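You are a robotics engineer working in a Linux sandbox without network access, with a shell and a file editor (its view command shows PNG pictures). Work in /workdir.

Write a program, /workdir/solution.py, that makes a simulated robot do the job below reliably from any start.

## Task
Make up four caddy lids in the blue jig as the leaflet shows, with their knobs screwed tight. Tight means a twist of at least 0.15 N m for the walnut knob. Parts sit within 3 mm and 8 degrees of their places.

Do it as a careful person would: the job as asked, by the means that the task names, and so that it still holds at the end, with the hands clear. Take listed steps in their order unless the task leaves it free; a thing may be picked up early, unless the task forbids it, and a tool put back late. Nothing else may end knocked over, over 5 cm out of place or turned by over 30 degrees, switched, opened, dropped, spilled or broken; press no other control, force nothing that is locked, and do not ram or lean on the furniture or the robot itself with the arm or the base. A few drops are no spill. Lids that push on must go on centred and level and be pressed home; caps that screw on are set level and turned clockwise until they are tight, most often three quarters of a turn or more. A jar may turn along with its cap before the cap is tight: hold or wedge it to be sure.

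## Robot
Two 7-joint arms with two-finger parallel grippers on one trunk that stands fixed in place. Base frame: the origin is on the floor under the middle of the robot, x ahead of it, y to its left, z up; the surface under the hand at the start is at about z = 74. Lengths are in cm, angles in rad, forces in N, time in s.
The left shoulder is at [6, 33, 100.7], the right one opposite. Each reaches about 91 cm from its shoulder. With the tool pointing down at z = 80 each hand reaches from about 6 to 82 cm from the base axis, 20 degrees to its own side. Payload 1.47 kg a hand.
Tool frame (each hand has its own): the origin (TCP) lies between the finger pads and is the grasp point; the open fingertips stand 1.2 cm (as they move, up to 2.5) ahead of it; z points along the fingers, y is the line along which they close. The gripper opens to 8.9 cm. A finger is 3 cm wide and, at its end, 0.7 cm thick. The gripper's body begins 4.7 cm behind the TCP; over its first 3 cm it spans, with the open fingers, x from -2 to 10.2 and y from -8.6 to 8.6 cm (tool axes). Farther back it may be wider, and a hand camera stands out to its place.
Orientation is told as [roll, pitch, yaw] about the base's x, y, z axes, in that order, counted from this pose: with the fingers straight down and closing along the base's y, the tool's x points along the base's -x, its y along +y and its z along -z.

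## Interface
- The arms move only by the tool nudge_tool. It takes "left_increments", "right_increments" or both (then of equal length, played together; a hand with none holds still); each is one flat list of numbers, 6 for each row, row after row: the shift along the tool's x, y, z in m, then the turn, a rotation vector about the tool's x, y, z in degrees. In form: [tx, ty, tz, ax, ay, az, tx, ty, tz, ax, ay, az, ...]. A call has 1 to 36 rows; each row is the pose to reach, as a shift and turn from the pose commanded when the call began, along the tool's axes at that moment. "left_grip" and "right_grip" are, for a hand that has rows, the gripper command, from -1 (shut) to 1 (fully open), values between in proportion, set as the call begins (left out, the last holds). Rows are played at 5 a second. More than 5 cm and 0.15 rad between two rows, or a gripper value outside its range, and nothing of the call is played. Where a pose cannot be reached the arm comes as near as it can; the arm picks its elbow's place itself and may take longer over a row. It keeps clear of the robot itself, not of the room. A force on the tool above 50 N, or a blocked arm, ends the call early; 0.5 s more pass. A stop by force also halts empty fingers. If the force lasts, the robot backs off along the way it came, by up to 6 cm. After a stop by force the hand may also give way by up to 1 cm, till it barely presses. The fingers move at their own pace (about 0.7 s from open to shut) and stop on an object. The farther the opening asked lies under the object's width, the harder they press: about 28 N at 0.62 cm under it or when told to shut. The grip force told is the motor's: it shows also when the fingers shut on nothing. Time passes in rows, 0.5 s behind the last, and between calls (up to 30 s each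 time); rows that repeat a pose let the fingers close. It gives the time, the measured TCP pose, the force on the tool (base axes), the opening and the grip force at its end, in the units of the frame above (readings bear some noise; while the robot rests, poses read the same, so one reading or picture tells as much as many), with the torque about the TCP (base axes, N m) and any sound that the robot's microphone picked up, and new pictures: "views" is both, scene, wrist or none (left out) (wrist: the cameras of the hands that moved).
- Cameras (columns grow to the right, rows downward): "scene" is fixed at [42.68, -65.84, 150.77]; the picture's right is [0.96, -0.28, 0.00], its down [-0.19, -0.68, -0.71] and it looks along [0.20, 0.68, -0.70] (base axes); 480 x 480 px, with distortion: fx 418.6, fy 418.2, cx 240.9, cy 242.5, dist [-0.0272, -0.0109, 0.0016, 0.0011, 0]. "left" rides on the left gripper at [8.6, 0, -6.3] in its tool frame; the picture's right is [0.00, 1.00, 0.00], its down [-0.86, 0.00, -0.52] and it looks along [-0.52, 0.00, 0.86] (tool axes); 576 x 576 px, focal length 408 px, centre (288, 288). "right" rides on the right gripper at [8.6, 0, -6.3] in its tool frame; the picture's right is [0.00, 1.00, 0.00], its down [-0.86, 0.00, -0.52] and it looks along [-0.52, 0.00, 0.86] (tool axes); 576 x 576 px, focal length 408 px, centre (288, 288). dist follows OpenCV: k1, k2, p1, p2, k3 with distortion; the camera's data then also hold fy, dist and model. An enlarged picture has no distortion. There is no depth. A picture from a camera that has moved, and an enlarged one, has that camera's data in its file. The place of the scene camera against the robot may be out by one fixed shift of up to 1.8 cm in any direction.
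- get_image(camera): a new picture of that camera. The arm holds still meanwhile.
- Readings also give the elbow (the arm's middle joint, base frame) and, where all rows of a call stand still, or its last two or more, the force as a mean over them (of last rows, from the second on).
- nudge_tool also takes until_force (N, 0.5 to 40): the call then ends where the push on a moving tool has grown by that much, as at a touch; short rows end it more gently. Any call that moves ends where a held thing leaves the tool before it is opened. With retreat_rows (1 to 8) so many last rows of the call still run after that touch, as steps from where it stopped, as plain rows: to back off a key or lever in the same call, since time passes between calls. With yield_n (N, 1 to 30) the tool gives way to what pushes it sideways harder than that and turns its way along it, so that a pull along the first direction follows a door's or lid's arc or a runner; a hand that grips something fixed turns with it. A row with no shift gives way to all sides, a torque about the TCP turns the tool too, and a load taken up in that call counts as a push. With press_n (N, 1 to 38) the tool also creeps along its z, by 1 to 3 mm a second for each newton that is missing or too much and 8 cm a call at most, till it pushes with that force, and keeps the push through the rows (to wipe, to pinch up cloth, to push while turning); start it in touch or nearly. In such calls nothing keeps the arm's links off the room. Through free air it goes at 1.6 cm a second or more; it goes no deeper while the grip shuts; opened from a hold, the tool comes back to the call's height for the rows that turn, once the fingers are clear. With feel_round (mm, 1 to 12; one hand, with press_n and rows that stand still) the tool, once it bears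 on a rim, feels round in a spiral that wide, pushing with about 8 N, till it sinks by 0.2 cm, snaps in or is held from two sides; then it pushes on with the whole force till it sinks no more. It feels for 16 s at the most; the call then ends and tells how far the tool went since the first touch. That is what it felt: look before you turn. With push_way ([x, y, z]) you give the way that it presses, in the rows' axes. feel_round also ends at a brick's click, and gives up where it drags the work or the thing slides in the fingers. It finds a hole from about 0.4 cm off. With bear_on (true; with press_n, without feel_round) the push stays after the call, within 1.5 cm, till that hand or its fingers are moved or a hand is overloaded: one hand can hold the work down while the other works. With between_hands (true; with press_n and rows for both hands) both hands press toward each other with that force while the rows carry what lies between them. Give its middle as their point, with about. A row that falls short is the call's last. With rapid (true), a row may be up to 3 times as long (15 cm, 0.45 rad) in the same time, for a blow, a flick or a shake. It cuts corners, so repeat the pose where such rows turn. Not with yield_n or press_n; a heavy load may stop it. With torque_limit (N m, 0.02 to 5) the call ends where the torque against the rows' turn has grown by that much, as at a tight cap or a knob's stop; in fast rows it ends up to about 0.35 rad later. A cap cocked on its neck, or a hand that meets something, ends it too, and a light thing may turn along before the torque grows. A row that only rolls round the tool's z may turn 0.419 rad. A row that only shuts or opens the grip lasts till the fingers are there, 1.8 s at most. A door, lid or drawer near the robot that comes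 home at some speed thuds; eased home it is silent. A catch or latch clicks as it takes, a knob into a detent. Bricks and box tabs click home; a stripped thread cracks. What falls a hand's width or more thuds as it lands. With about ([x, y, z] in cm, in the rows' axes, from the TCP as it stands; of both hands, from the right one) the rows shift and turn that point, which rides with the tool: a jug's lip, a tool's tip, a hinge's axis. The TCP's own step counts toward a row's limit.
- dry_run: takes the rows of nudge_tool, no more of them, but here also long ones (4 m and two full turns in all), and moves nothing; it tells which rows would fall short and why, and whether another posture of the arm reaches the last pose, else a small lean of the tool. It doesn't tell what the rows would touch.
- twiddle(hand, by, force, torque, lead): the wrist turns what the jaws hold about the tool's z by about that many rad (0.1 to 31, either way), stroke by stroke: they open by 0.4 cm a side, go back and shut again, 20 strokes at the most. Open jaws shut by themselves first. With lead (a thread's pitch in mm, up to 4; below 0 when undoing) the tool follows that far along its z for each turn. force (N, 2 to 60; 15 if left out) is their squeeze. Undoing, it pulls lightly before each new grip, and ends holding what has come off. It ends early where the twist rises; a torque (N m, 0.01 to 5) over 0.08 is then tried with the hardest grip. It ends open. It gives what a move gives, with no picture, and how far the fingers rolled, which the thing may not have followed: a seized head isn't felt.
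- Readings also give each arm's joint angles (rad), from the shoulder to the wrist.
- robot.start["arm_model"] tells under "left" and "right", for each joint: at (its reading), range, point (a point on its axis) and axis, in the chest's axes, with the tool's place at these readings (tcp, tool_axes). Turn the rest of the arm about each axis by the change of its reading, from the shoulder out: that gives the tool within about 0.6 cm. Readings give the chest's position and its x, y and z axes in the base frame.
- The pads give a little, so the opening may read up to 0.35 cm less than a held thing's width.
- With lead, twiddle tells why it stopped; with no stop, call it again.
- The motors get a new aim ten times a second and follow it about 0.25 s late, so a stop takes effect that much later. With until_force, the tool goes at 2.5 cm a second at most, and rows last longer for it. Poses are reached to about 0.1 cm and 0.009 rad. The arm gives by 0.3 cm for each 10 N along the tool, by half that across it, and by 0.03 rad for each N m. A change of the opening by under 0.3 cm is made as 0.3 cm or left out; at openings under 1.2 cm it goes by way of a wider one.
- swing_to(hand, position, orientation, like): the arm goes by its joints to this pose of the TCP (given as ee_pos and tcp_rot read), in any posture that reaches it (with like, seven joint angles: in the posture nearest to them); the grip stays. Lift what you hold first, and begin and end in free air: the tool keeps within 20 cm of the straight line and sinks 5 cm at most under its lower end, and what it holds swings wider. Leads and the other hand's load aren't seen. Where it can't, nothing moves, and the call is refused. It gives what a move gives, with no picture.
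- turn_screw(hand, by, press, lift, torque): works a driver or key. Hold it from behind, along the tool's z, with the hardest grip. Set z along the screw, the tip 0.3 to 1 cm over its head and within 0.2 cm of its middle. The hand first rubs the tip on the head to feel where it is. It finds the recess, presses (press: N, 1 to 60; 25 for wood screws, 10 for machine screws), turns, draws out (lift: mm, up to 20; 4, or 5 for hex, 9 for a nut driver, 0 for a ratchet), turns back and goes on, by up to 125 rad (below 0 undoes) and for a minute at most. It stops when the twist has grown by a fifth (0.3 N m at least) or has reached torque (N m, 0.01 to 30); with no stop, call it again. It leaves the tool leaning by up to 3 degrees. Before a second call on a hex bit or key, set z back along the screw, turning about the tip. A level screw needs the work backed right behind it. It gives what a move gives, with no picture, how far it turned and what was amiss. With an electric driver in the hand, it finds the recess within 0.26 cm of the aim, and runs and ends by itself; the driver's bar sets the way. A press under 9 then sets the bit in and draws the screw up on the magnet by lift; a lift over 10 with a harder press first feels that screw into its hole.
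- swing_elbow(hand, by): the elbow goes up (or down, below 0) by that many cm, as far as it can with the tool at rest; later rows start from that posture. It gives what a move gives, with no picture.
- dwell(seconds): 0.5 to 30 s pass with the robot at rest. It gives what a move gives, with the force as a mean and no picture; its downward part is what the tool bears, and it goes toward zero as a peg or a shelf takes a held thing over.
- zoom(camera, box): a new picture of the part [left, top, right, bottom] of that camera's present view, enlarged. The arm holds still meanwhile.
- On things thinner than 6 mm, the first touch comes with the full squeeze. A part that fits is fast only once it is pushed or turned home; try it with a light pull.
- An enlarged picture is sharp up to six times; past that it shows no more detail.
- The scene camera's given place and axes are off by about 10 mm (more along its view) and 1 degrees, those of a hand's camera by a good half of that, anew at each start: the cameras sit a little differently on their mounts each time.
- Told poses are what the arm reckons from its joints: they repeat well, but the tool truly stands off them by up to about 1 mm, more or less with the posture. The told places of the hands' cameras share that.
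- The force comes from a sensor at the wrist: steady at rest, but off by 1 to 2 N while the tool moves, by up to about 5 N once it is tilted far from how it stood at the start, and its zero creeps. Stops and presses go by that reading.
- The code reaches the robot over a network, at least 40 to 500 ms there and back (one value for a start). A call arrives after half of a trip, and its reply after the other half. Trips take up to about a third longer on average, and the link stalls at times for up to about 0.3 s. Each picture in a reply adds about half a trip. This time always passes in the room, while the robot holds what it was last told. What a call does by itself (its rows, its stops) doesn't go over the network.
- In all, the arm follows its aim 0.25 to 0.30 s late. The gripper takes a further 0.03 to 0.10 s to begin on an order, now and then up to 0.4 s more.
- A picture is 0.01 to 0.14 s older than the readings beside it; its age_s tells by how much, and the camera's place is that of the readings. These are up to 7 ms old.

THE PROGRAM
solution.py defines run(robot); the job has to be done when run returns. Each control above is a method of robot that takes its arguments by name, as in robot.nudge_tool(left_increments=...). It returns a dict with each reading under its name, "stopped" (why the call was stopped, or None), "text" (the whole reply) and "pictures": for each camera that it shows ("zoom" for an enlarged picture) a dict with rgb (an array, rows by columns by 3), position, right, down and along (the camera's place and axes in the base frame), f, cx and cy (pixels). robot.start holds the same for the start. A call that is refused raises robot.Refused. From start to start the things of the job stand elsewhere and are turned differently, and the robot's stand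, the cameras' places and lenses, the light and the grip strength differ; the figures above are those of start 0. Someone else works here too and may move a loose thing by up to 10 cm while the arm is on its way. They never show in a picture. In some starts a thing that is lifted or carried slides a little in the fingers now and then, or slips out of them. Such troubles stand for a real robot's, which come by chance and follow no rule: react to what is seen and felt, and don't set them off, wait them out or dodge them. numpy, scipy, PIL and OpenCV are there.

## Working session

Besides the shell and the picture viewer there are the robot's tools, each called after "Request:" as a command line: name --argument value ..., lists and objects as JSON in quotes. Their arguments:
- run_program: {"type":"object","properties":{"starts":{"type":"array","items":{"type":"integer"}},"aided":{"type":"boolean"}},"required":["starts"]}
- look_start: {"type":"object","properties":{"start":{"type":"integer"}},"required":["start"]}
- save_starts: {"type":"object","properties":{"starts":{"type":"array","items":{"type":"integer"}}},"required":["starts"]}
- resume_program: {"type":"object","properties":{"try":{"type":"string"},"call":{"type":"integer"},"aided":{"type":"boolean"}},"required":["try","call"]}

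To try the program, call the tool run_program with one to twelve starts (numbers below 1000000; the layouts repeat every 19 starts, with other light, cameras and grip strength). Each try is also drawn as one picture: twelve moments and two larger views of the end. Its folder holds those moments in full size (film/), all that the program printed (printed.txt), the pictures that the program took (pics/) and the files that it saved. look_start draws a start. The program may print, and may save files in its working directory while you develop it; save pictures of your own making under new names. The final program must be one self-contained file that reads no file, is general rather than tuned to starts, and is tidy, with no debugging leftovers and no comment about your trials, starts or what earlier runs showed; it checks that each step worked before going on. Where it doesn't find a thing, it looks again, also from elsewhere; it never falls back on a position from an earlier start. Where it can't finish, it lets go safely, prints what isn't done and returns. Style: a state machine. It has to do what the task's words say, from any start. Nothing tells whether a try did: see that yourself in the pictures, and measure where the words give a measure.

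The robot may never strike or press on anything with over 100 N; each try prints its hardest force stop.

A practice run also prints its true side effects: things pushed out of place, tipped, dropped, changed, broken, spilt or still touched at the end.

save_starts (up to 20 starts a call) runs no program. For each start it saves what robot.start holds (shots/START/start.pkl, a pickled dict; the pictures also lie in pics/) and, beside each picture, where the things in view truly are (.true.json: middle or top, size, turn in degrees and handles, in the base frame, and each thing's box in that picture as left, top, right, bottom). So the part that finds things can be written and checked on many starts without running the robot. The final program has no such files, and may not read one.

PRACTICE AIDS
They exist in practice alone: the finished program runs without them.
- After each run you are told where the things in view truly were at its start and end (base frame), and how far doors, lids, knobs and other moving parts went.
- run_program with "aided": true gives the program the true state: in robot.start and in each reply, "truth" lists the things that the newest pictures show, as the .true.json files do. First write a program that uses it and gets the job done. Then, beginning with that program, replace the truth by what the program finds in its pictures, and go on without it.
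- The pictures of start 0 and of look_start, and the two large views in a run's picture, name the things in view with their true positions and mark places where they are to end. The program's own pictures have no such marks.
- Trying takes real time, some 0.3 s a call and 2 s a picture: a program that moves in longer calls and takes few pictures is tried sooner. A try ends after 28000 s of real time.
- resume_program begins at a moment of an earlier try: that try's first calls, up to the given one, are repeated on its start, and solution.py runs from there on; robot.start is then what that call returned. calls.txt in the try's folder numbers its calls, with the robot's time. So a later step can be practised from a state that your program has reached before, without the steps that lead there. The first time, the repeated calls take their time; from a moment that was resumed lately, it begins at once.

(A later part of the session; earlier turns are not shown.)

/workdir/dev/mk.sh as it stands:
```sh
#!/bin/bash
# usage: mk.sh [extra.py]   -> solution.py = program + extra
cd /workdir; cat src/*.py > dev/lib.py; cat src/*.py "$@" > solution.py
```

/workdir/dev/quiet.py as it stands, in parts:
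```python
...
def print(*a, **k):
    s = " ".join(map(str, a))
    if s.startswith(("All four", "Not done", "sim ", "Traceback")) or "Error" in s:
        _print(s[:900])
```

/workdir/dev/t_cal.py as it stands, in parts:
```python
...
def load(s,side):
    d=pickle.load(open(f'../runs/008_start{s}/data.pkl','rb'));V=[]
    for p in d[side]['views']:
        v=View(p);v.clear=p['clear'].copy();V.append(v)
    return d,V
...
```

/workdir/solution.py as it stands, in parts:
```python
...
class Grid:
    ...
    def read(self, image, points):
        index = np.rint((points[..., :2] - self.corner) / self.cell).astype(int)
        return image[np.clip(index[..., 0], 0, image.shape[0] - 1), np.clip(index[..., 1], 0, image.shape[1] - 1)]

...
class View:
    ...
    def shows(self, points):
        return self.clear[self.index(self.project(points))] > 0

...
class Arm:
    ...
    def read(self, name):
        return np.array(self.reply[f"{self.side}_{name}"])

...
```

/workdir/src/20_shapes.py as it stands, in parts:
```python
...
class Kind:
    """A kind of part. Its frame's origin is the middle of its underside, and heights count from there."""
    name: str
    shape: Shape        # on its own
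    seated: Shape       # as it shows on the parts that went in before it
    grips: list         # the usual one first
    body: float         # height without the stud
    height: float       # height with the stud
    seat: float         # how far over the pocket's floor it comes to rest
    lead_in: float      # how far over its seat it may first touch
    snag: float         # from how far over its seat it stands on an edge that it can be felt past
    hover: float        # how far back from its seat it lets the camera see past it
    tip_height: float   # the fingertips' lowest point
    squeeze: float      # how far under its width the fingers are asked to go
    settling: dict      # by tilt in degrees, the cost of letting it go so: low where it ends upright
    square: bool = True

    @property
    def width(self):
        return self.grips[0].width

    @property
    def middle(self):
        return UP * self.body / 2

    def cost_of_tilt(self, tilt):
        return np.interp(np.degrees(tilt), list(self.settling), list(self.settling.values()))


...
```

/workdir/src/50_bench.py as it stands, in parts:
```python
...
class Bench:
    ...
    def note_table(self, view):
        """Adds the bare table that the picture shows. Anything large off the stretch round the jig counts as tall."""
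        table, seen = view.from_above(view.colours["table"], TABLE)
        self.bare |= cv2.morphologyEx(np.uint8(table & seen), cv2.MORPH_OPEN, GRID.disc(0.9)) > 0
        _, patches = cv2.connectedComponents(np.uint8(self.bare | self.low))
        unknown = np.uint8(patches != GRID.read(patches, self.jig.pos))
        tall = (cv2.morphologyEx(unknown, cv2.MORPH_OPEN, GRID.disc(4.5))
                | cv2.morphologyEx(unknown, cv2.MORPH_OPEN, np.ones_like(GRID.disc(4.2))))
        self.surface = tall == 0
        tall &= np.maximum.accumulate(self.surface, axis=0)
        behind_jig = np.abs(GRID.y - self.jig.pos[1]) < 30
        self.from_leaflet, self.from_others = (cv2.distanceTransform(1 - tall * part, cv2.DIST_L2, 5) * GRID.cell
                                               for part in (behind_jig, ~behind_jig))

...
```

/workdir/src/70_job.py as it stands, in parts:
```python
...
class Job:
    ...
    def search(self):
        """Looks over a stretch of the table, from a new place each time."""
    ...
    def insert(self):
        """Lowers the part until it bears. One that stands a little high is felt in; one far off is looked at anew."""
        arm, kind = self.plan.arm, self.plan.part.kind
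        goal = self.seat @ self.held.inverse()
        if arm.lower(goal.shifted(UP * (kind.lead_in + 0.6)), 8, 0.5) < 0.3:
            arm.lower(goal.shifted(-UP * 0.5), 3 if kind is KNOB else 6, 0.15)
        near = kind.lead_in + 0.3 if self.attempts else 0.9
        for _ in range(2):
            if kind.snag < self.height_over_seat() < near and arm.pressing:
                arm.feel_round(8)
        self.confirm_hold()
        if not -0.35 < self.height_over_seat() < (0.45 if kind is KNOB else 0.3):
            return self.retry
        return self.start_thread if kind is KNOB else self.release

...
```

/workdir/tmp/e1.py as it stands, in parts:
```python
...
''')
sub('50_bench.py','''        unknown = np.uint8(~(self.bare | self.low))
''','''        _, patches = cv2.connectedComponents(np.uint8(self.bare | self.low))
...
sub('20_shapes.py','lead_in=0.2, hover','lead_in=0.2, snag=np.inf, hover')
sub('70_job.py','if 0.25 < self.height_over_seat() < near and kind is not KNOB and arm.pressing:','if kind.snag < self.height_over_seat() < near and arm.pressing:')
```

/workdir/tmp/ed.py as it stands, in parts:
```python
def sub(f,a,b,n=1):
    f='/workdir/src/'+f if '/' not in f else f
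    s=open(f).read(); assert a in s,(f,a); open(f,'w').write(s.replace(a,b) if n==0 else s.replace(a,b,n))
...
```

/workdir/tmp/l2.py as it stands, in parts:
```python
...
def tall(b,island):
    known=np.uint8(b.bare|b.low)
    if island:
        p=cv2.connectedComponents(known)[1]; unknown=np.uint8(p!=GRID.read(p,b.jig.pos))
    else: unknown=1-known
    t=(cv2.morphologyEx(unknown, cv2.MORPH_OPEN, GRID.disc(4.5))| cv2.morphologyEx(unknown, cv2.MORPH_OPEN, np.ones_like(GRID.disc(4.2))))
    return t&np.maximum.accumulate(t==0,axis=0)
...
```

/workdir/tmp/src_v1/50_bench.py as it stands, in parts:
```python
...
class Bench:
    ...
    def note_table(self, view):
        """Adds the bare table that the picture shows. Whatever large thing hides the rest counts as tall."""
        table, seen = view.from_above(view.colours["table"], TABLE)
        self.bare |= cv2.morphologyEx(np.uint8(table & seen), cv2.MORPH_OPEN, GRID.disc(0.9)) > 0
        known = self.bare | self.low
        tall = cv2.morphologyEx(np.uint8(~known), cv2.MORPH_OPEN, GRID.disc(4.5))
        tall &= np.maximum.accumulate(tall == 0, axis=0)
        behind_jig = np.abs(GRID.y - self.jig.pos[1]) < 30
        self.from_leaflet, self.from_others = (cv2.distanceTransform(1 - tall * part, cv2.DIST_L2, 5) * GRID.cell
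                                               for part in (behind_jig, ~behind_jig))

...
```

```bash
cd /workdir; cat src/10_head.py; sed -n 1,58p src/20_shapes.py
```

```text
"""Makes up four caddy lids in the blue jig: cores, seals, bamboo tops, then knobs screwed tight.

Lengths are in cm and angles in rad, in the robot's base frame unless a name says otherwise.
"""
from contextlib import suppress
from dataclasses import dataclass, replace
from functools import cached_property
from itertools import combinations, product
from operator import attrgetter, itemgetter

import cv2
import numpy as np
from scipy.optimize import least_squares, linear_sum_assignment
from scipy.spatial.transform import Rotation

TABLE = 74.0
UP = np.array([0.0, 0.0, 1.0])
QUARTER = np.pi / 2


# ---------------------------------------------------------------- poses

def wrap(angle, period=2 * np.pi):
    return (angle + period / 2) % period - period / 2


def turn(vector):
    return Rotation.from_rotvec(vector).as_matrix()


def turn_vector(matrix):
    return Rotation.from_matrix(matrix).as_rotvec()


def unit(vectors):
    return vectors / (np.linalg.norm(vectors, axis=-1, keepdims=True) + 1e-9)


class Pose:
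    """A rigid placement; the columns of rot are its axes."""

    def __init__(self, pos=(0, 0, 0), rot=None):
        self.pos = np.array(pos, float)
        self.rot = np.eye(3) if rot is None else np.array(rot, float)

    @staticmethod
    def level(pos, yaw=0.0):
        return Pose(pos, turn(UP * yaw))

    @staticmethod
    def tool(pos, yaw, pitch=0.0, roll=0.0):
        """A hand pointing down and turned by yaw. Its closing line slopes by roll; pitch lifts the camera's side."""
        return Pose(pos, turn(UP * yaw) @ turn([roll, 0, 0]) @ turn([0, pitch + np.pi, 0]))

    def __matmul__(self, other):
        if isinstance(other, Pose):
            return Pose(self.pos + self.rot @ other.pos, self.rot @ other.rot)
        return np.asarray(other) @ self.rot.T + self.pos

    def inverse(self):
        return Pose(-self.rot.T @ self.pos, self.rot.T)

    def shifted(self, shift):
        return Pose(self.pos + shift, self.rot)

    def nudged(self, step):
        """Shifted and turned along its own axes by the six numbers of step."""
        return self @ Pose(step[:3], turn(np.array(step[3:], float)))

    def spun(self, angle, centre):
        """Turned about the plumb line through centre."""
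        spin = turn(UP * angle)
        return Pose(centre + spin @ (self.pos - centre), spin @ self.rot)

    def backed(self, distance):
        """Drawn back along its own z."""
        return self.shifted(-distance * self.rot[:, 2])

    def at_height(self, z):
        return Pose([*self.pos[:2], z], self.rot)

    @property
    def yaw(self):
        return np.arctan2(-self.rot[0, 1], self.rot[1, 1])

    @property
    def tilt(self):
        return np.arccos(np.clip(self.rot[2, 2], -1, 1))


class Setback(Exception):
    """A step did not work out."""


class OutOfReach(Setback):
    """The arm has no way to a pose."""


def apart(a, b):
    """Horizontal distance between two poses."""
    return np.linalg.norm((a.pos - b.pos)[:2])


# ---------------------------------------------------------------- shapes

def polygon(sides, half, z):
    """Corners, anticlockwise, of a square of that half width or of a circle of that radius."""
    angles = (np.arange(sides) + 0.5) * 2 * np.pi / sides
    radius = half * np.sqrt(2) if sides == 4 else half
    return np.column_stack([radius * np.cos(angles), radius * np.sin(angles), np.full(sides, z)])


def edge_samples(start, end, face_a, face_b, sharp, spacing=0.6):
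    """Rows of point, direction, the normals of the two faces, and whether a crease shows."""
    count = max(1, round(np.linalg.norm(end - start) / spacing))
    return [np.r_[start + (end - start) * (k + 0.5) / count, unit(end - start), face_a, face_b, sharp]
            for k in range(count)]


class Solid:
    """A convex stack of rings, each given as (half width, height)."""

    def __init__(self, sides, *rings):
        self.rings = np.array([polygon(sides, *ring) for ring in rings])
        following = np.roll(self.rings, -1, axis=1)
        walls = unit(np.cross(following[:-1] - self.rings[:-1], self.rings[1:] - self.rings[:-1]))
        faces = np.concatenate([np.tile(-UP, (1, sides, 1)), walls, np.tile(UP, (1, sides, 1))])
        self.normals = faces.reshape(-1, 3)
        self.offsets = (faces * np.concatenate([self.rings[:1], self.rings])).sum(2).ravel()
        self.samples = []
        for i, k in product(range(len(rings)), range(sides)):
            top = i == len(rings) - 1
            self.samples += edge_samples(self.rings[i, k], following[i, k], faces[i, k], faces[i + 1, k],
                                         top or i == 0 or sides == 4)
            if not top and rings[i + 1][1] - rings[i][1] > 0.3:
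                self.samples += edge_samples(self.rings[i, k], self.rings[i + 1, k], walls[i, k - 1],
                                             walls[i, k], False, spacing=0.35)

    def hides(self, points, eye):
        gap = self.offsets - points @ self.normals.T
        rate = (eye - points) @ self.normals.T
        crossing = gap / np.where(np.abs(rate) < 1e-9, 1e-9, rate)
        enters = np.where(rate < 0, crossing, 0).max(1)
        leaves = np.where(rate >= 0, crossing, 1).min(1)
        return leaves - enters > 0.002


class Shape:
    """The edges of a thing in its own frame. holes are rims on its upper face, hollows on its underside."""
    signed = False

    def __init__(self, *solids, holes=(), hollows=()):
        self.solids, self.holes = solids, holes
        samples = [row for solid in solids for row in solid.samples]
        for rims, face in ((holes, UP), (hollows, -UP)):
            for rim in rims:
                for start, end in zip(rim, np.roll(rim, -1, axis=0)):
                    samples += edge_samples(start, end, face, face, True)
        self.samples = np.array(samples)
        self.corners = np.concatenate([solid.rings.reshape(-1, 3) for solid in solids])
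```

```bash
cd /workdir; cat > tmp/e2.py <<'EOF'
from ed import *
sub('50_bench.py','''"""Adds the bare table that the picture shows. Anything large off the stretch round the jig counts as tall."""''',
'''"""Adds the bare table that the picture shows. Whatever large thing hides the rest counts as tall.

        A patch of the table's colour that is cut off from the jig is taken for part of such a thing.
        """''')
sub('20_shapes.py','# from how far over its seat it stands on an edge that it can be felt past','# the least height over its seat from which feeling round helps it in')
sub('70_job.py','One that stands a little high is felt in; one far off is looked at anew.','One that has caught on an edge is felt in, or else looked at anew.')
EOF
PYTHONPATH=tmp:$PYTHONPATH python tmp/e2.py; cp -r src tmp/src_v6; dev/mk.sh; awk 'length>120' solution.py; wc solution.py
python - <<'EOF'
import ast,collections,re
src=open('/workdir/solution.py').read(); t=ast.parse(src)
used=collections.Counter()
for n in ast.walk(t):
    if isinstance(n,ast.Name) and isinstance(n.ctx,ast.Load): used[n.id]+=1
    if isinstance(n,ast.Attribute) and isinstance(n.ctx,ast.Load): used[n.attr]+=1
defs=set()
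for n in ast.walk(t):
    if isinstance(n,(ast.FunctionDef,ast.ClassDef)): defs.add(n.name)
    if isinstance(n,ast.Name) and isinstance(n.ctx,ast.Store): defs.add(n.id)
    if isinstance(n,ast.Attribute) and isinstance(n.ctx,ast.Store): defs.add(n.attr)
    if isinstance(n,ast.alias): defs.add((n.asname or n.name))
    if isinstance(n,ast.arg): defs.add(n.arg)
print('unused',[d for d in sorted(defs) if not used[d] and not d.startswith('__')])
print([l.strip()[:90] for l in src.split('\n') if re.search(r'open\(|pickle|truth|debug|trial|imwrite|imread|sleep|TODO|print\(',l)])
EOF
python - <<'EOF'
import glob,pickle,collections,re
C=collections.Counter()
for f in sorted(glob.glob('/workdir/runs/023_*/log.pkl')):
    for n,k,r in pickle.load(open(f,'rb'))[1]:
        if not isinstance(r,str):
            for l in r['text'].split('\n'):
                if re.search('sound|heard|thud|crack|click|microphone',l): C[re.sub(r'[\d.]+','',l)[:80]]+=1
print(C)
EOF
```

```text
 1942 11354 95111 solution.py
unused ['_']
['def misses(trial):', 'moved = pose.nudged(trial)', 'print(f"{state.__name__}: {setback}")', 'print("Not done: " + ", ".join(undone) if undone else "All four lids are made up and tight', 'print(f"The knob of lid {pocket + 1} bore {twist:.3f} N m.")']
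Counter()
```

```bash
cd /workdir; sed -n 34,257p src/30_view.py; cat src/35_find.py
```

```text
class View:
    """A picture with its camera. mount corrects the camera's told place; bench is the table's colour."""
    DIRECTIONS = 8

    def __init__(self, picture, mount=np.zeros(6), bench=None):
        self.rgb = picture["rgb"].astype(np.float32)
        self.focal = picture["f"]
        self.centre = np.array([picture["cx"], picture["cy"]]) - 0.5
        self.told = Pose(picture["position"], np.column_stack([picture[k] for k in ("right", "down", "along")]))
        self.camera = self.told.nudged(mount)
        self.bench = bench
        self.clear = np.zeros(self.rgb.shape[:2], np.uint8)
        self.clear[3:-3, 3:-3] = 1
        self.strengths = {}

    def project(self, points, camera=None):
        local = (camera or self.camera).inverse() @ points
        return local[..., :2] / np.maximum(local[..., 2:], 0.5) * self.focal + self.centre

    def index(self, pixels):
        pixels = np.clip(np.rint(pixels), 0, np.array(self.clear.shape[::-1]) - 1).astype(int)
        return pixels[..., 1], pixels[..., 0]

    def shows(self, points):
        return self.clear[self.index(self.project(points))] > 0

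    def commands(self, points):
        """Whether the camera looks down on the points steeply enough to make out parts there."""
        offset = self.camera.pos - points
        return np.linalg.norm(offset[..., :2], axis=-1) < 1.7 * offset[..., 2]

    def pixels_per_cm(self, point):
        return self.focal / max((self.camera.inverse() @ point)[2], 1.0)

    def outline(self, points):
        """A mask of the convex hull of these points."""
        hull = cv2.convexHull(np.rint(np.clip(self.project(points), -5000, 5000)).astype(np.int32))
        return cv2.fillConvexPoly(np.zeros_like(self.clear), hull, 1)

    def blank(self, points):
        """Leaves out of all searches what lies behind the hull of these points."""
        self.clear[self.outline(points) > 0] = 0
        self.strengths.clear()

    def from_above(self, image, z):
        """The image laid out on GRID at height z, and which cells the picture shows."""
        pixels = self.project(GRID.points(z))
        return image[self.index(pixels)], self.clear[self.index(pixels)] > 0

    @cached_property
    def ground(self):
        """For each pixel, the point at the table's height that it looks at."""
        rows, columns = np.indices(self.clear.shape)
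        rays = np.dstack([(np.dstack([columns, rows]) - self.centre) / self.focal, np.ones_like(rows)])
        rays = rays @ self.camera.rot.T
        return self.camera.pos + rays * (TABLE - self.camera.pos[2]) / np.minimum(rays[..., 2:], -0.05)

    @cached_property
    def smooth(self):
        return cv2.GaussianBlur(self.rgb, (0, 0), 0.9)

    @cached_property
    def tones(self):
        """Redness, blueness and lightness of each pixel, as logarithms."""
        red, green, blue = cv2.split(np.log(cv2.GaussianBlur(self.rgb, (0, 0), 1.3) + 8))
        return np.dstack([red - green, blue - green, green])

    @cached_property
    def colours(self):
        """Masks of the colours of the things, told apart by how they differ from the table."""
        red, blue, light = cv2.split(self.tones - self.bench)
        table = (np.abs(red) < 0.045) & (np.abs(blue) < 0.06) & (light > -1.3)
        if table.mean() > 0.05:
            light = light - np.median(light[table])
        return {"table": table,
                "core": (light < -0.3) & (blue > 0.035) & (np.abs(red - 0.07) < 0.065) & (blue - red < 0.13),
                "seal": (light > 0.2) & (np.abs(red - 0.06) < 0.08) & (np.abs(blue - 0.06) < 0.08),
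                "top": (red > 0.12) & (blue < 0.1 * np.minimum(light, 0) - 0.16) & (red + blue < 0.08),
                "knob": (red > 0.11) & (blue > np.minimum(0.19 * light + 0.04, 0.12 - red)) & (light < -0.2)}

    def colour_share(self, kind, pose):
        """How much of the outline of a part at this pose has its colour; NaN if the picture cannot tell."""
        corners = pose @ kind.shape.corners
        if not (self.shows(corners).all() and self.commands(pose.pos)):
            return np.nan
        return self.colours[kind.name][self.outline(corners) > 0].mean()

    def strength(self, slack):
        """For each direction, how plain an edge across it lies within slack pixels: 0 to 1."""
        if slack not in self.strengths:
            if slack == 0:
                log = np.log(self.smooth + 12)
                gx, gy = (cv2.Sobel(log, cv2.CV_32F, *order) / 8 for order in ((1, 0), (0, 1)))
                xx, xy, yy = (gx * gx).mean(2), (gx * gy).mean(2), (gy * gy).mean(2)
                angles = np.arange(self.DIRECTIONS, dtype=np.float32) * np.pi / self.DIRECTIONS
                rates = np.array([np.sqrt(np.abs(c * c * xx + 2 * c * s * xy + s * s * yy))
                                  for c, s in zip(np.cos(angles), np.sin(angles))])
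                excess = np.maximum(rates - np.roll(rates, self.DIRECTIONS // 2, axis=0) - 0.005, 0)
                self.strengths[0] = excess / (excess + 0.04) * self.clear
            else:
                disc = cv2.getStructuringElement(cv2.MORPH_ELLIPSE, (2 * slack + 1,) * 2)
                self.strengths[slack] = np.array([cv2.dilate(layer, disc) for layer in self.strength(0)])
        return self.strengths[slack]

    def model_edges(self, shape, pose):
        """The shape's edge points in its own frame, their pixels, and the edges' normals in the picture."""
        points, directions = shape.edges(pose.inverse() @ self.camera.pos)
        pixels = self.project(pose @ points)
        along = unit(self.project(pose @ (points + 0.05 * directions)) - pixels)
        return points, pixels, along[:, ::-1] * (-1, 1)

    def search(self, shape, poses, shifts, slack):
        """The pose, among all poses with all shifts, whose edges the picture bears out best."""
        strength = self.strength(int(np.clip(round(slack * self.pixels_per_cm(poses[0].pos)), 1, 6)))
        best, best_score = poses[0], -1.0
        for pose in poses:
            points, _, normals = self.model_edges(shape, pose)
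            layers = np.rint(np.arctan2(normals[:, 1], normals[:, 0]) / np.pi * self.DIRECTIONS).astype(int)
            rows, columns = self.index(self.project((pose @ points)[None] + shifts[:, None]))
            scores = strength[layers % self.DIRECTIONS, rows, columns].sum(1)
            scores = scores / (0.7 * self.clear[rows, columns].sum(1) + 0.3 * len(points))
            if scores.max() > best_score:
                best, best_score = pose.shifted(shifts[scores.argmax()]), scores.max()
        return best

    def find_edges(self, shape, pose, reach):
        """The picture's edges within reach pixels of the shape's, and how many were looked for."""
        points, pixels, normals = self.model_edges(shape, pose)
        seen = self.clear[self.index(pixels)] > 0
        points, pixels, normals = points[seen], pixels[seen], normals[seen]
        if not seen.any():
            return points, pixels, normals, 0
        steps = np.arange(-reach - 1, reach + 1.1, 0.5)
        profiles = 0
        for aside in (-1.5, 0, 1.5):
            line = (pixels + aside * normals[:, ::-1] * (-1, 1))[:, None] + steps[:, None] * normals[:, None]
            profiles = profiles + cv2.remap(self.smooth, line.astype(np.float32), None, cv2.INTER_CUBIC) / 3
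        slopes = np.gradient(profiles, 0.5, axis=1)
        slopes = slopes[..., 0] if shape.signed else np.sqrt((slopes ** 2).mean(2))
        contrast = slopes / (profiles.mean(2) + 12)
        peaks = (slopes[:, 1:-1] >= slopes[:, :-2]) & (slopes[:, 1:-1] > slopes[:, 2:])
        merit = peaks * (slopes if shape.signed else np.sqrt(np.abs(contrast)))[:, 1:-1]
        at = (merit * np.exp(-0.5 * (steps[1:-1] / reach) ** 2)).argmax(1) + 1
        each = np.arange(len(at))
        before, peak, after = (slopes[each, at + k] for k in (-1, 0, 1))
        offsets = steps[at] + 0.25 * np.clip((after - before) / (2 * peak - before - after + 1e-6), -1, 1)
        found = peaks[each, at - 1] & (contrast[each, at] > 0.025) & (peak > 1.2)
        return points[found], (pixels + offsets[:, None] * normals)[found], normals[found], len(points)


def fit(views, shape, pose, spread, reaches=None):
    """Draws the pose to the pictures' edges; spread is how far each of its six numbers may stray.

    Returns the pose and the share of the shape's edges that the pictures bear out.
    """
    step, stiffness = np.zeros(6), 1 / np.square(spread)
    for reach in reaches or (max(4, 0.2 * views[0].pixels_per_cm(pose.pos)), 3.5, 2.5, 2):
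        edges = [view.find_edges(shape, pose.nudged(step), reach) for view in views]

        def misses(trial):
            moved = pose.nudged(trial)
            return np.concatenate([((view.project(moved @ points) - pixels) * normals).sum(1)
                                   for view, (points, pixels, normals, _) in zip(views, edges)])

        if len(misses(step)) < 12:
            return pose, 0.0
        for _ in range(4):
            miss = misses(step)
            slope = np.column_stack([misses(step + d) - miss for d in np.eye(6) * 1e-4]) / 1e-4
            weighted = slope.T / (1 + (miss / (0.3 * reach)) ** 2)
            step = step - np.linalg.solve(weighted @ slope + np.diag(stiffness), weighted @ miss + stiffness * step)
    return pose.nudged(step), (np.abs(misses(step)) < 1.2).sum() / sum(sought for *_, sought in edges)


def lattice(reach, step, axes=np.eye(3)[:2]):
    """Shifts that fill a square or cube along the given axes."""
    steps = np.arange(-round(reach / step), round(reach / step) + 1) * step
    return np.array(list(product(steps, repeat=len(axes)))) @ axes


def find_jig(view, yaws):
    """A rough pose of the jig from the blue in one picture, and how well the blue matches: 0 to 1."""
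    z = TABLE + JIG.FLOOR
    blue, seen = view.from_above(view.tones[..., 1] - view.tones[..., 0] > 0.33, z + JIG.DEPTH)
    blue, other = (blue & seen).astype(np.float32), (~blue & seen).astype(np.float32)
    best = (None, 0.0)
    for yaw in yaws:
        pattern = JIG.pattern(yaw, GRID.cell)
        inside, outside = (np.float32(pattern == value) for value in (1, 0))
        match = (cv2.filter2D(blue - other, -1, inside / inside.sum(), borderType=cv2.BORDER_CONSTANT)
                 + cv2.filter2D(other - 2 * blue, -1, outside / outside.sum(), borderType=cv2.BORDER_CONSTANT)) / 2
        if match.max() > best[1]:
            place = GRID.place(np.unravel_index(match.argmax(), match.shape))
            best = (Pose.level([*place, z], yaw), match.max())
    return best


def sight_jig(view, rough):
    """The jig's pose in the camera's frame, found without trusting the camera's mount; None if it does not show."""
    tries = []
    for along in (0, 1.2, -1.2, 2.4, -2.4):
        view.camera = view.told.nudged(np.r_[0, 0, along, 0, 0, 0])
        tries.append((*find_jig(view, [rough.yaw]), view.camera))
    pose, match, view.camera = max(tries, key=lambda found: found[1])
    if match < 0.5 or apart(pose, rough) > 5:
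        return None
    pose, _ = fit([view], JIG, pose, (2, 2, 2, 0.03, 0.03, 0.1), reaches=(12, 8, 5, 3, 2))
    pose, support = fit([view], JIG, pose, (2, 2, 2, 0.1, 0.1, 0.1), reaches=(2, 2))
    return view.camera.inverse() @ pose if support > 0.7 else None


def calibrate(sightings, rough):
    """The camera's mount and the jig's pose that agree best with pairs of told camera and sighted jig."""
    def placed(x):
        return Pose.level([x[6], x[7], TABLE + JIG.FLOOR + x[8]], x[9])

    def misses(x):
        gaps = [placed(x).inverse() @ told.nudged(x[:6]) @ sighted for told, sighted in sightings]
        each = [np.r_[gap.pos, turn_vector(gap.rot)] / (0.05, 0.05, 0.05, 0.004, 0.004, 0.002) for gap in gaps]
        return np.concatenate(each + [x[:6] / (0.5, 0.5, 1, 0.01, 0.01, 0.01), [x[8] / 0.08]])

    best = least_squares(misses, np.r_[np.zeros(6), rough.pos[:2], 0, rough.yaw], loss="soft_l1", f_scale=2,
                         x_scale="jac").x
    return best[:6], placed(best)


def share(mask, kernel):
    """For each cell, how much of the kernel round it the mask fills."""
    return cv2.filter2D(np.float32(mask), -1, kernel / kernel.sum())


def peaks(match, least, spacing):
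    """Yields the best cells of match in turn, spacing cm apart, down to the value least."""
    for _ in range(10):
        index = np.unravel_index(match.argmax(), match.shape)
        if match[index] < least:
            return
        cv2.circle(match, (int(index[1]), int(index[0])), round(spacing / GRID.cell), 0, -1)
        yield index


def borne_out(views, shape, pose):
    """How well a pose accounts for the pictures: its edge points that show in them, less a toll for each sought."""
    edges = [view.find_edges(shape, pose, 1.5) for view in views]
    return np.mean([len(points) - 0.4 * sought for points, _, _, sought in edges])


def is_upturned(view, kind, pose):
    """Whether what passes for an upright part at this pose is rather one that lies upside down."""
    upturned = pose @ Pose(UP * kind.body, turn([np.pi, 0, 0]))
    upturned, _ = fit([view], kind.shape, upturned, (0.3, 0.3, 0.08, 0.004, 0.004, 0.05 if kind.square else 1e-4))
    return borne_out([view], kind.shape, upturned) > borne_out([view], kind.shape, pose) + 2


def pin_down(view, kind, rough, reach):
    """The pose of a level part that lies within reach of rough, at any turn, and the picture's support for it."""
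    turns = np.radians(np.arange(0, 90, 6)) if kind.square else [0]
    spread = (0.5, 0.5, 0.08, 0.004, 0.004, 0.1 if kind.square else 1e-4)
    poses = [Pose.level(rough, yaw) for yaw in turns]
    starts = [view.search(kind.shape, poses, lattice(within, 0.15), 0.12) for within in (0.3 * reach, reach)]
    return max((fit([view], kind.shape, start, spread) for start in starts), key=itemgetter(1))


def find_parts(view, kind, floor):
    """Poses of the parts of this kind that the picture shows standing at about the height floor."""
    z, half = floor + 0.7 * kind.body, kind.width / 2
    colour, seen = view.from_above(view.colours[kind.name], z)
    colour &= seen
    around = GRID.disc(1.5 * half + 1.6, 1.5 * half + 0.7)
    match = share(colour, GRID.disc(half + 0.3, 1.9)) / 0.7 - 2 * share(colour, GRID.disc(1.4)) if kind is SEAL \
        else share(colour, GRID.disc(0.9 * half))
    match -= 1.5 * share(colour, around)
    match[~view.commands(GRID.points(z))] = 0
    table = view.from_above(view.colours["table"], z)[0]
    alone = share(table | ~seen, around)
    if kind is SEAL:
        match[(share(table, GRID.disc(1.2)) > 0.5) != (floor == TABLE)] = 0
    found = []
    for index in peaks(match, 0.4, 1.6 * half):
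        pose, support = pin_down(view, kind, [*GRID.place(index), floor], 0.9)
        if (view.shows(pose @ kind.shape.corners).mean() > 0.7 and support > (0.78 if alone[index] < 0.7 else 0.62)
                and not (kind in (TOP, KNOB) and is_upturned(view, kind, pose))):
            found.append(pose)
    return found


def find_held(view, kind, expected):
    """The pose of a part between the fingers, which may have slid along them, and the support for it."""
    def merit(found):
        pose, support = found
        slide = expected.inverse() @ pose
        shown, usual = (len(view.model_edges(kind.shape, each)[0]) for each in (pose, expected))
        return support * min(1, shown / usual) - 0.12 * np.linalg.norm(slide.pos) - 0.5 * slide.tilt

    shifts, spin = lattice(1.0, 0.08, expected.rot.T[[0, 2]]), 0.02 if kind.square else 1e-4
    fits = [fit([view], kind.shape, expected, (0.2, 0.15, 0.04, 0.01, 0.01, spin))]
    for pitch in np.radians(np.arange(-20, 21, 4)):
        start = view.search(kind.shape, [expected.nudged([0, 0, 0, 0, pitch, 0])], shifts, 0.08)
        fits.append(fit([view], kind.shape, start, (0.3, 0.15, 0.3, 0.01, 0.1, spin)))
    slid = max(fits[1:], key=merit)
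    return slid if merit(slid) > merit(fits[0]) + 0.06 else fits[0]


def find_seated(view, kind, expected, play):
    """The pose of a part in the jig, within about play of where it belongs, and the support for it."""
    pose = view.search(kind.seated, [expected], lattice(play, 0.06), 0.08)
    spread = (0.3, 0.3, play / 3, play / 30, play / 30, 0.05 if kind.square else 1e-4)
    return fit([view], kind.seated, pose, spread)


def find_clues(views, evidence, kind):
    """Points at which the pictures agree on a patch of the kind's colour that nothing known accounts for."""
    half = kind.width / 2
    heights = TABLE + np.arange(0.5, 5.6) if len(views) > 1 else [TABLE + 1.3]
    matches = []
    for z in heights:
        match, count = 0, 0
        for view, speaks in zip(views, evidence):
            colour, seen = view.from_above(speaks > 0.5, z)
            seen &= view.commands(GRID.points(z))
            colour &= seen
            match = match + share(colour, GRID.disc(1.15 * half)) - share(colour, GRID.disc(2.2 * half, 1.5 * half))
            count = count + seen
        matches.append(match / np.maximum(count, 0.7 * len(views)))
    levels = np.argmax(matches, axis=0)
    return [np.r_[GRID.place(index), heights[levels[index]]]
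            for index in peaks(np.max(matches, axis=0), 0.1 if kind is SEAL else 0.2, 1.5 * half)]


class Window:
    """The evidence of one picture round a point, against which silhouettes are tried at several shifts."""
    PIXELS, HALF, PLAY = 5, 27, 16      # per cm; half the size of a silhouette; how far it may be shifted

    def __init__(self, view, evidence, point, shifts):
        self.view, self.origin, self.scale = view, view.project(point), self.PIXELS / view.pixels_per_cm(point)
        corner = self.HALF + self.PLAY - self.scale * self.origin
        self.evidence = cv2.warpAffine(cv2.GaussianBlur(evidence, (0, 0), 0.4 / self.scale),
                                       np.column_stack([self.scale * np.eye(2), corner]),
                                       (2 * (self.HALF + self.PLAY) + 1,) * 2)
        self.offsets = self.PLAY + np.clip(np.rint(self.place(point + shifts)).astype(int), -self.PLAY, self.PLAY)

    def place(self, points):
        return (self.view.project(points) - self.origin) * self.scale

    def scores(self, shape, pose):
        """For each shift, the evidence that the shape's silhouette covers, in square cm."""
        silhouette = np.zeros((2 * self.HALF + 1,) * 2, np.float32)
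        solids = [(solid.rings.reshape(-1, 3), 1) for solid in shape.solids[:2]]
        for points, value in solids + [(rim, 0) for rim in shape.holes]:
            hull = cv2.convexHull(np.rint(16 * (self.place(pose @ points) + self.HALF)).astype(np.int32))
            cv2.fillConvexPoly(silhouette, hull, value, shift=4)
        covered = cv2.matchTemplate(self.evidence, silhouette, cv2.TM_CCORR)
        return covered[self.offsets[:, 1], self.offsets[:, 0]] / self.PIXELS ** 2


def attitudes(kind):
    """Yields, for each way that the part's axis may point, its turns about that axis."""
    spins = np.radians(np.arange(0, 90, 15)) if kind.square else [0]
    for tilt in np.radians(np.arange(0, 91 if kind is SEAL else 181, 15)):
        for heading in np.linspace(0, 2 * np.pi, max(1, round(24 * np.sin(tilt))), endpoint=False):
            yield [turn(UP * heading) @ turn([0, tilt, 0]) @ turn(UP * (spin - heading * kind.square))
                   for spin in spins]


def match_silhouettes(views, evidence, kind, point):
    """Rough poses of a part near a point, one for each way that its axis may point, the likeliest first."""
    shifts = lattice(1.5, 0.25, np.eye(3))
    windows = [Window(view, speaks, point, shifts) for view, speaks in zip(views, evidence)]

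    def placed(rot):
        pose = Pose(point - rot @ kind.middle, rot)
        scores = sum(window.scores(kind.shape, pose) for window in windows)
        scores[(pose @ kind.shape.corners)[:, 2].min() + shifts[:, 2] < TABLE - 0.6] = -np.inf
        return -scores.max(), pose.shifted(shifts[scores.argmax()])

    best = [min(map(placed, rots), key=itemgetter(0)) for rots in attitudes(kind)]
    return [pose for _, pose in sorted(best, key=itemgetter(0))]


def find_astray(views, evidence, kind, point):
    """The pose of a part that lies in any attitude about a point, and how well it accounts for the pictures."""
    def fitted(rough):
        spread = (0.5, 0.5, 0.5, 0.2, 0.2, 0.2 if kind.square else 1e-4)
        pose, support = fit(views, kind.shape, rough, spread, reaches=(8, 6, 4, 3, 2))
        cover = np.mean([Window(view, speaks, pose @ kind.middle, np.zeros((1, 3))).scores(kind.shape, pose)
                         for view, speaks in zip(views, evidence)]) / kind.width ** 2
        return pose, cover + borne_out(views, kind.shape, pose) / 60, support

    for _ in range(3):
        poses = match_silhouettes(views, evidence, kind, point)
        shift = poses[0] @ kind.middle - point
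        point = point + shift
        if np.abs(shift).max() < 0.8:
            break
    pose, merit, support = max(map(fitted, poses[:30]), key=itemgetter(1))
    lowest = (pose @ kind.shape.corners)[:, 2].min()
    return pose.shifted(UP * (TABLE - lowest) * (lowest < TABLE + 0.25)), merit * (support > 0.5)


def find_rise(before, after, resting):
    """How far a top that was resting about there has risen between two pictures."""
    start, _ = find_seated(before, TOP, resting, 0.2)
    pose = after.search(TOP.seated, [start], lattice(0.6, 0.03, UP[None]), 0.05)
    pose, _ = fit([after], TOP.seated, pose, (0.05, 0.05, 0.3, 0.01, 0.01, 0.01))
    return pose.pos[2] - start.pos[2]
```

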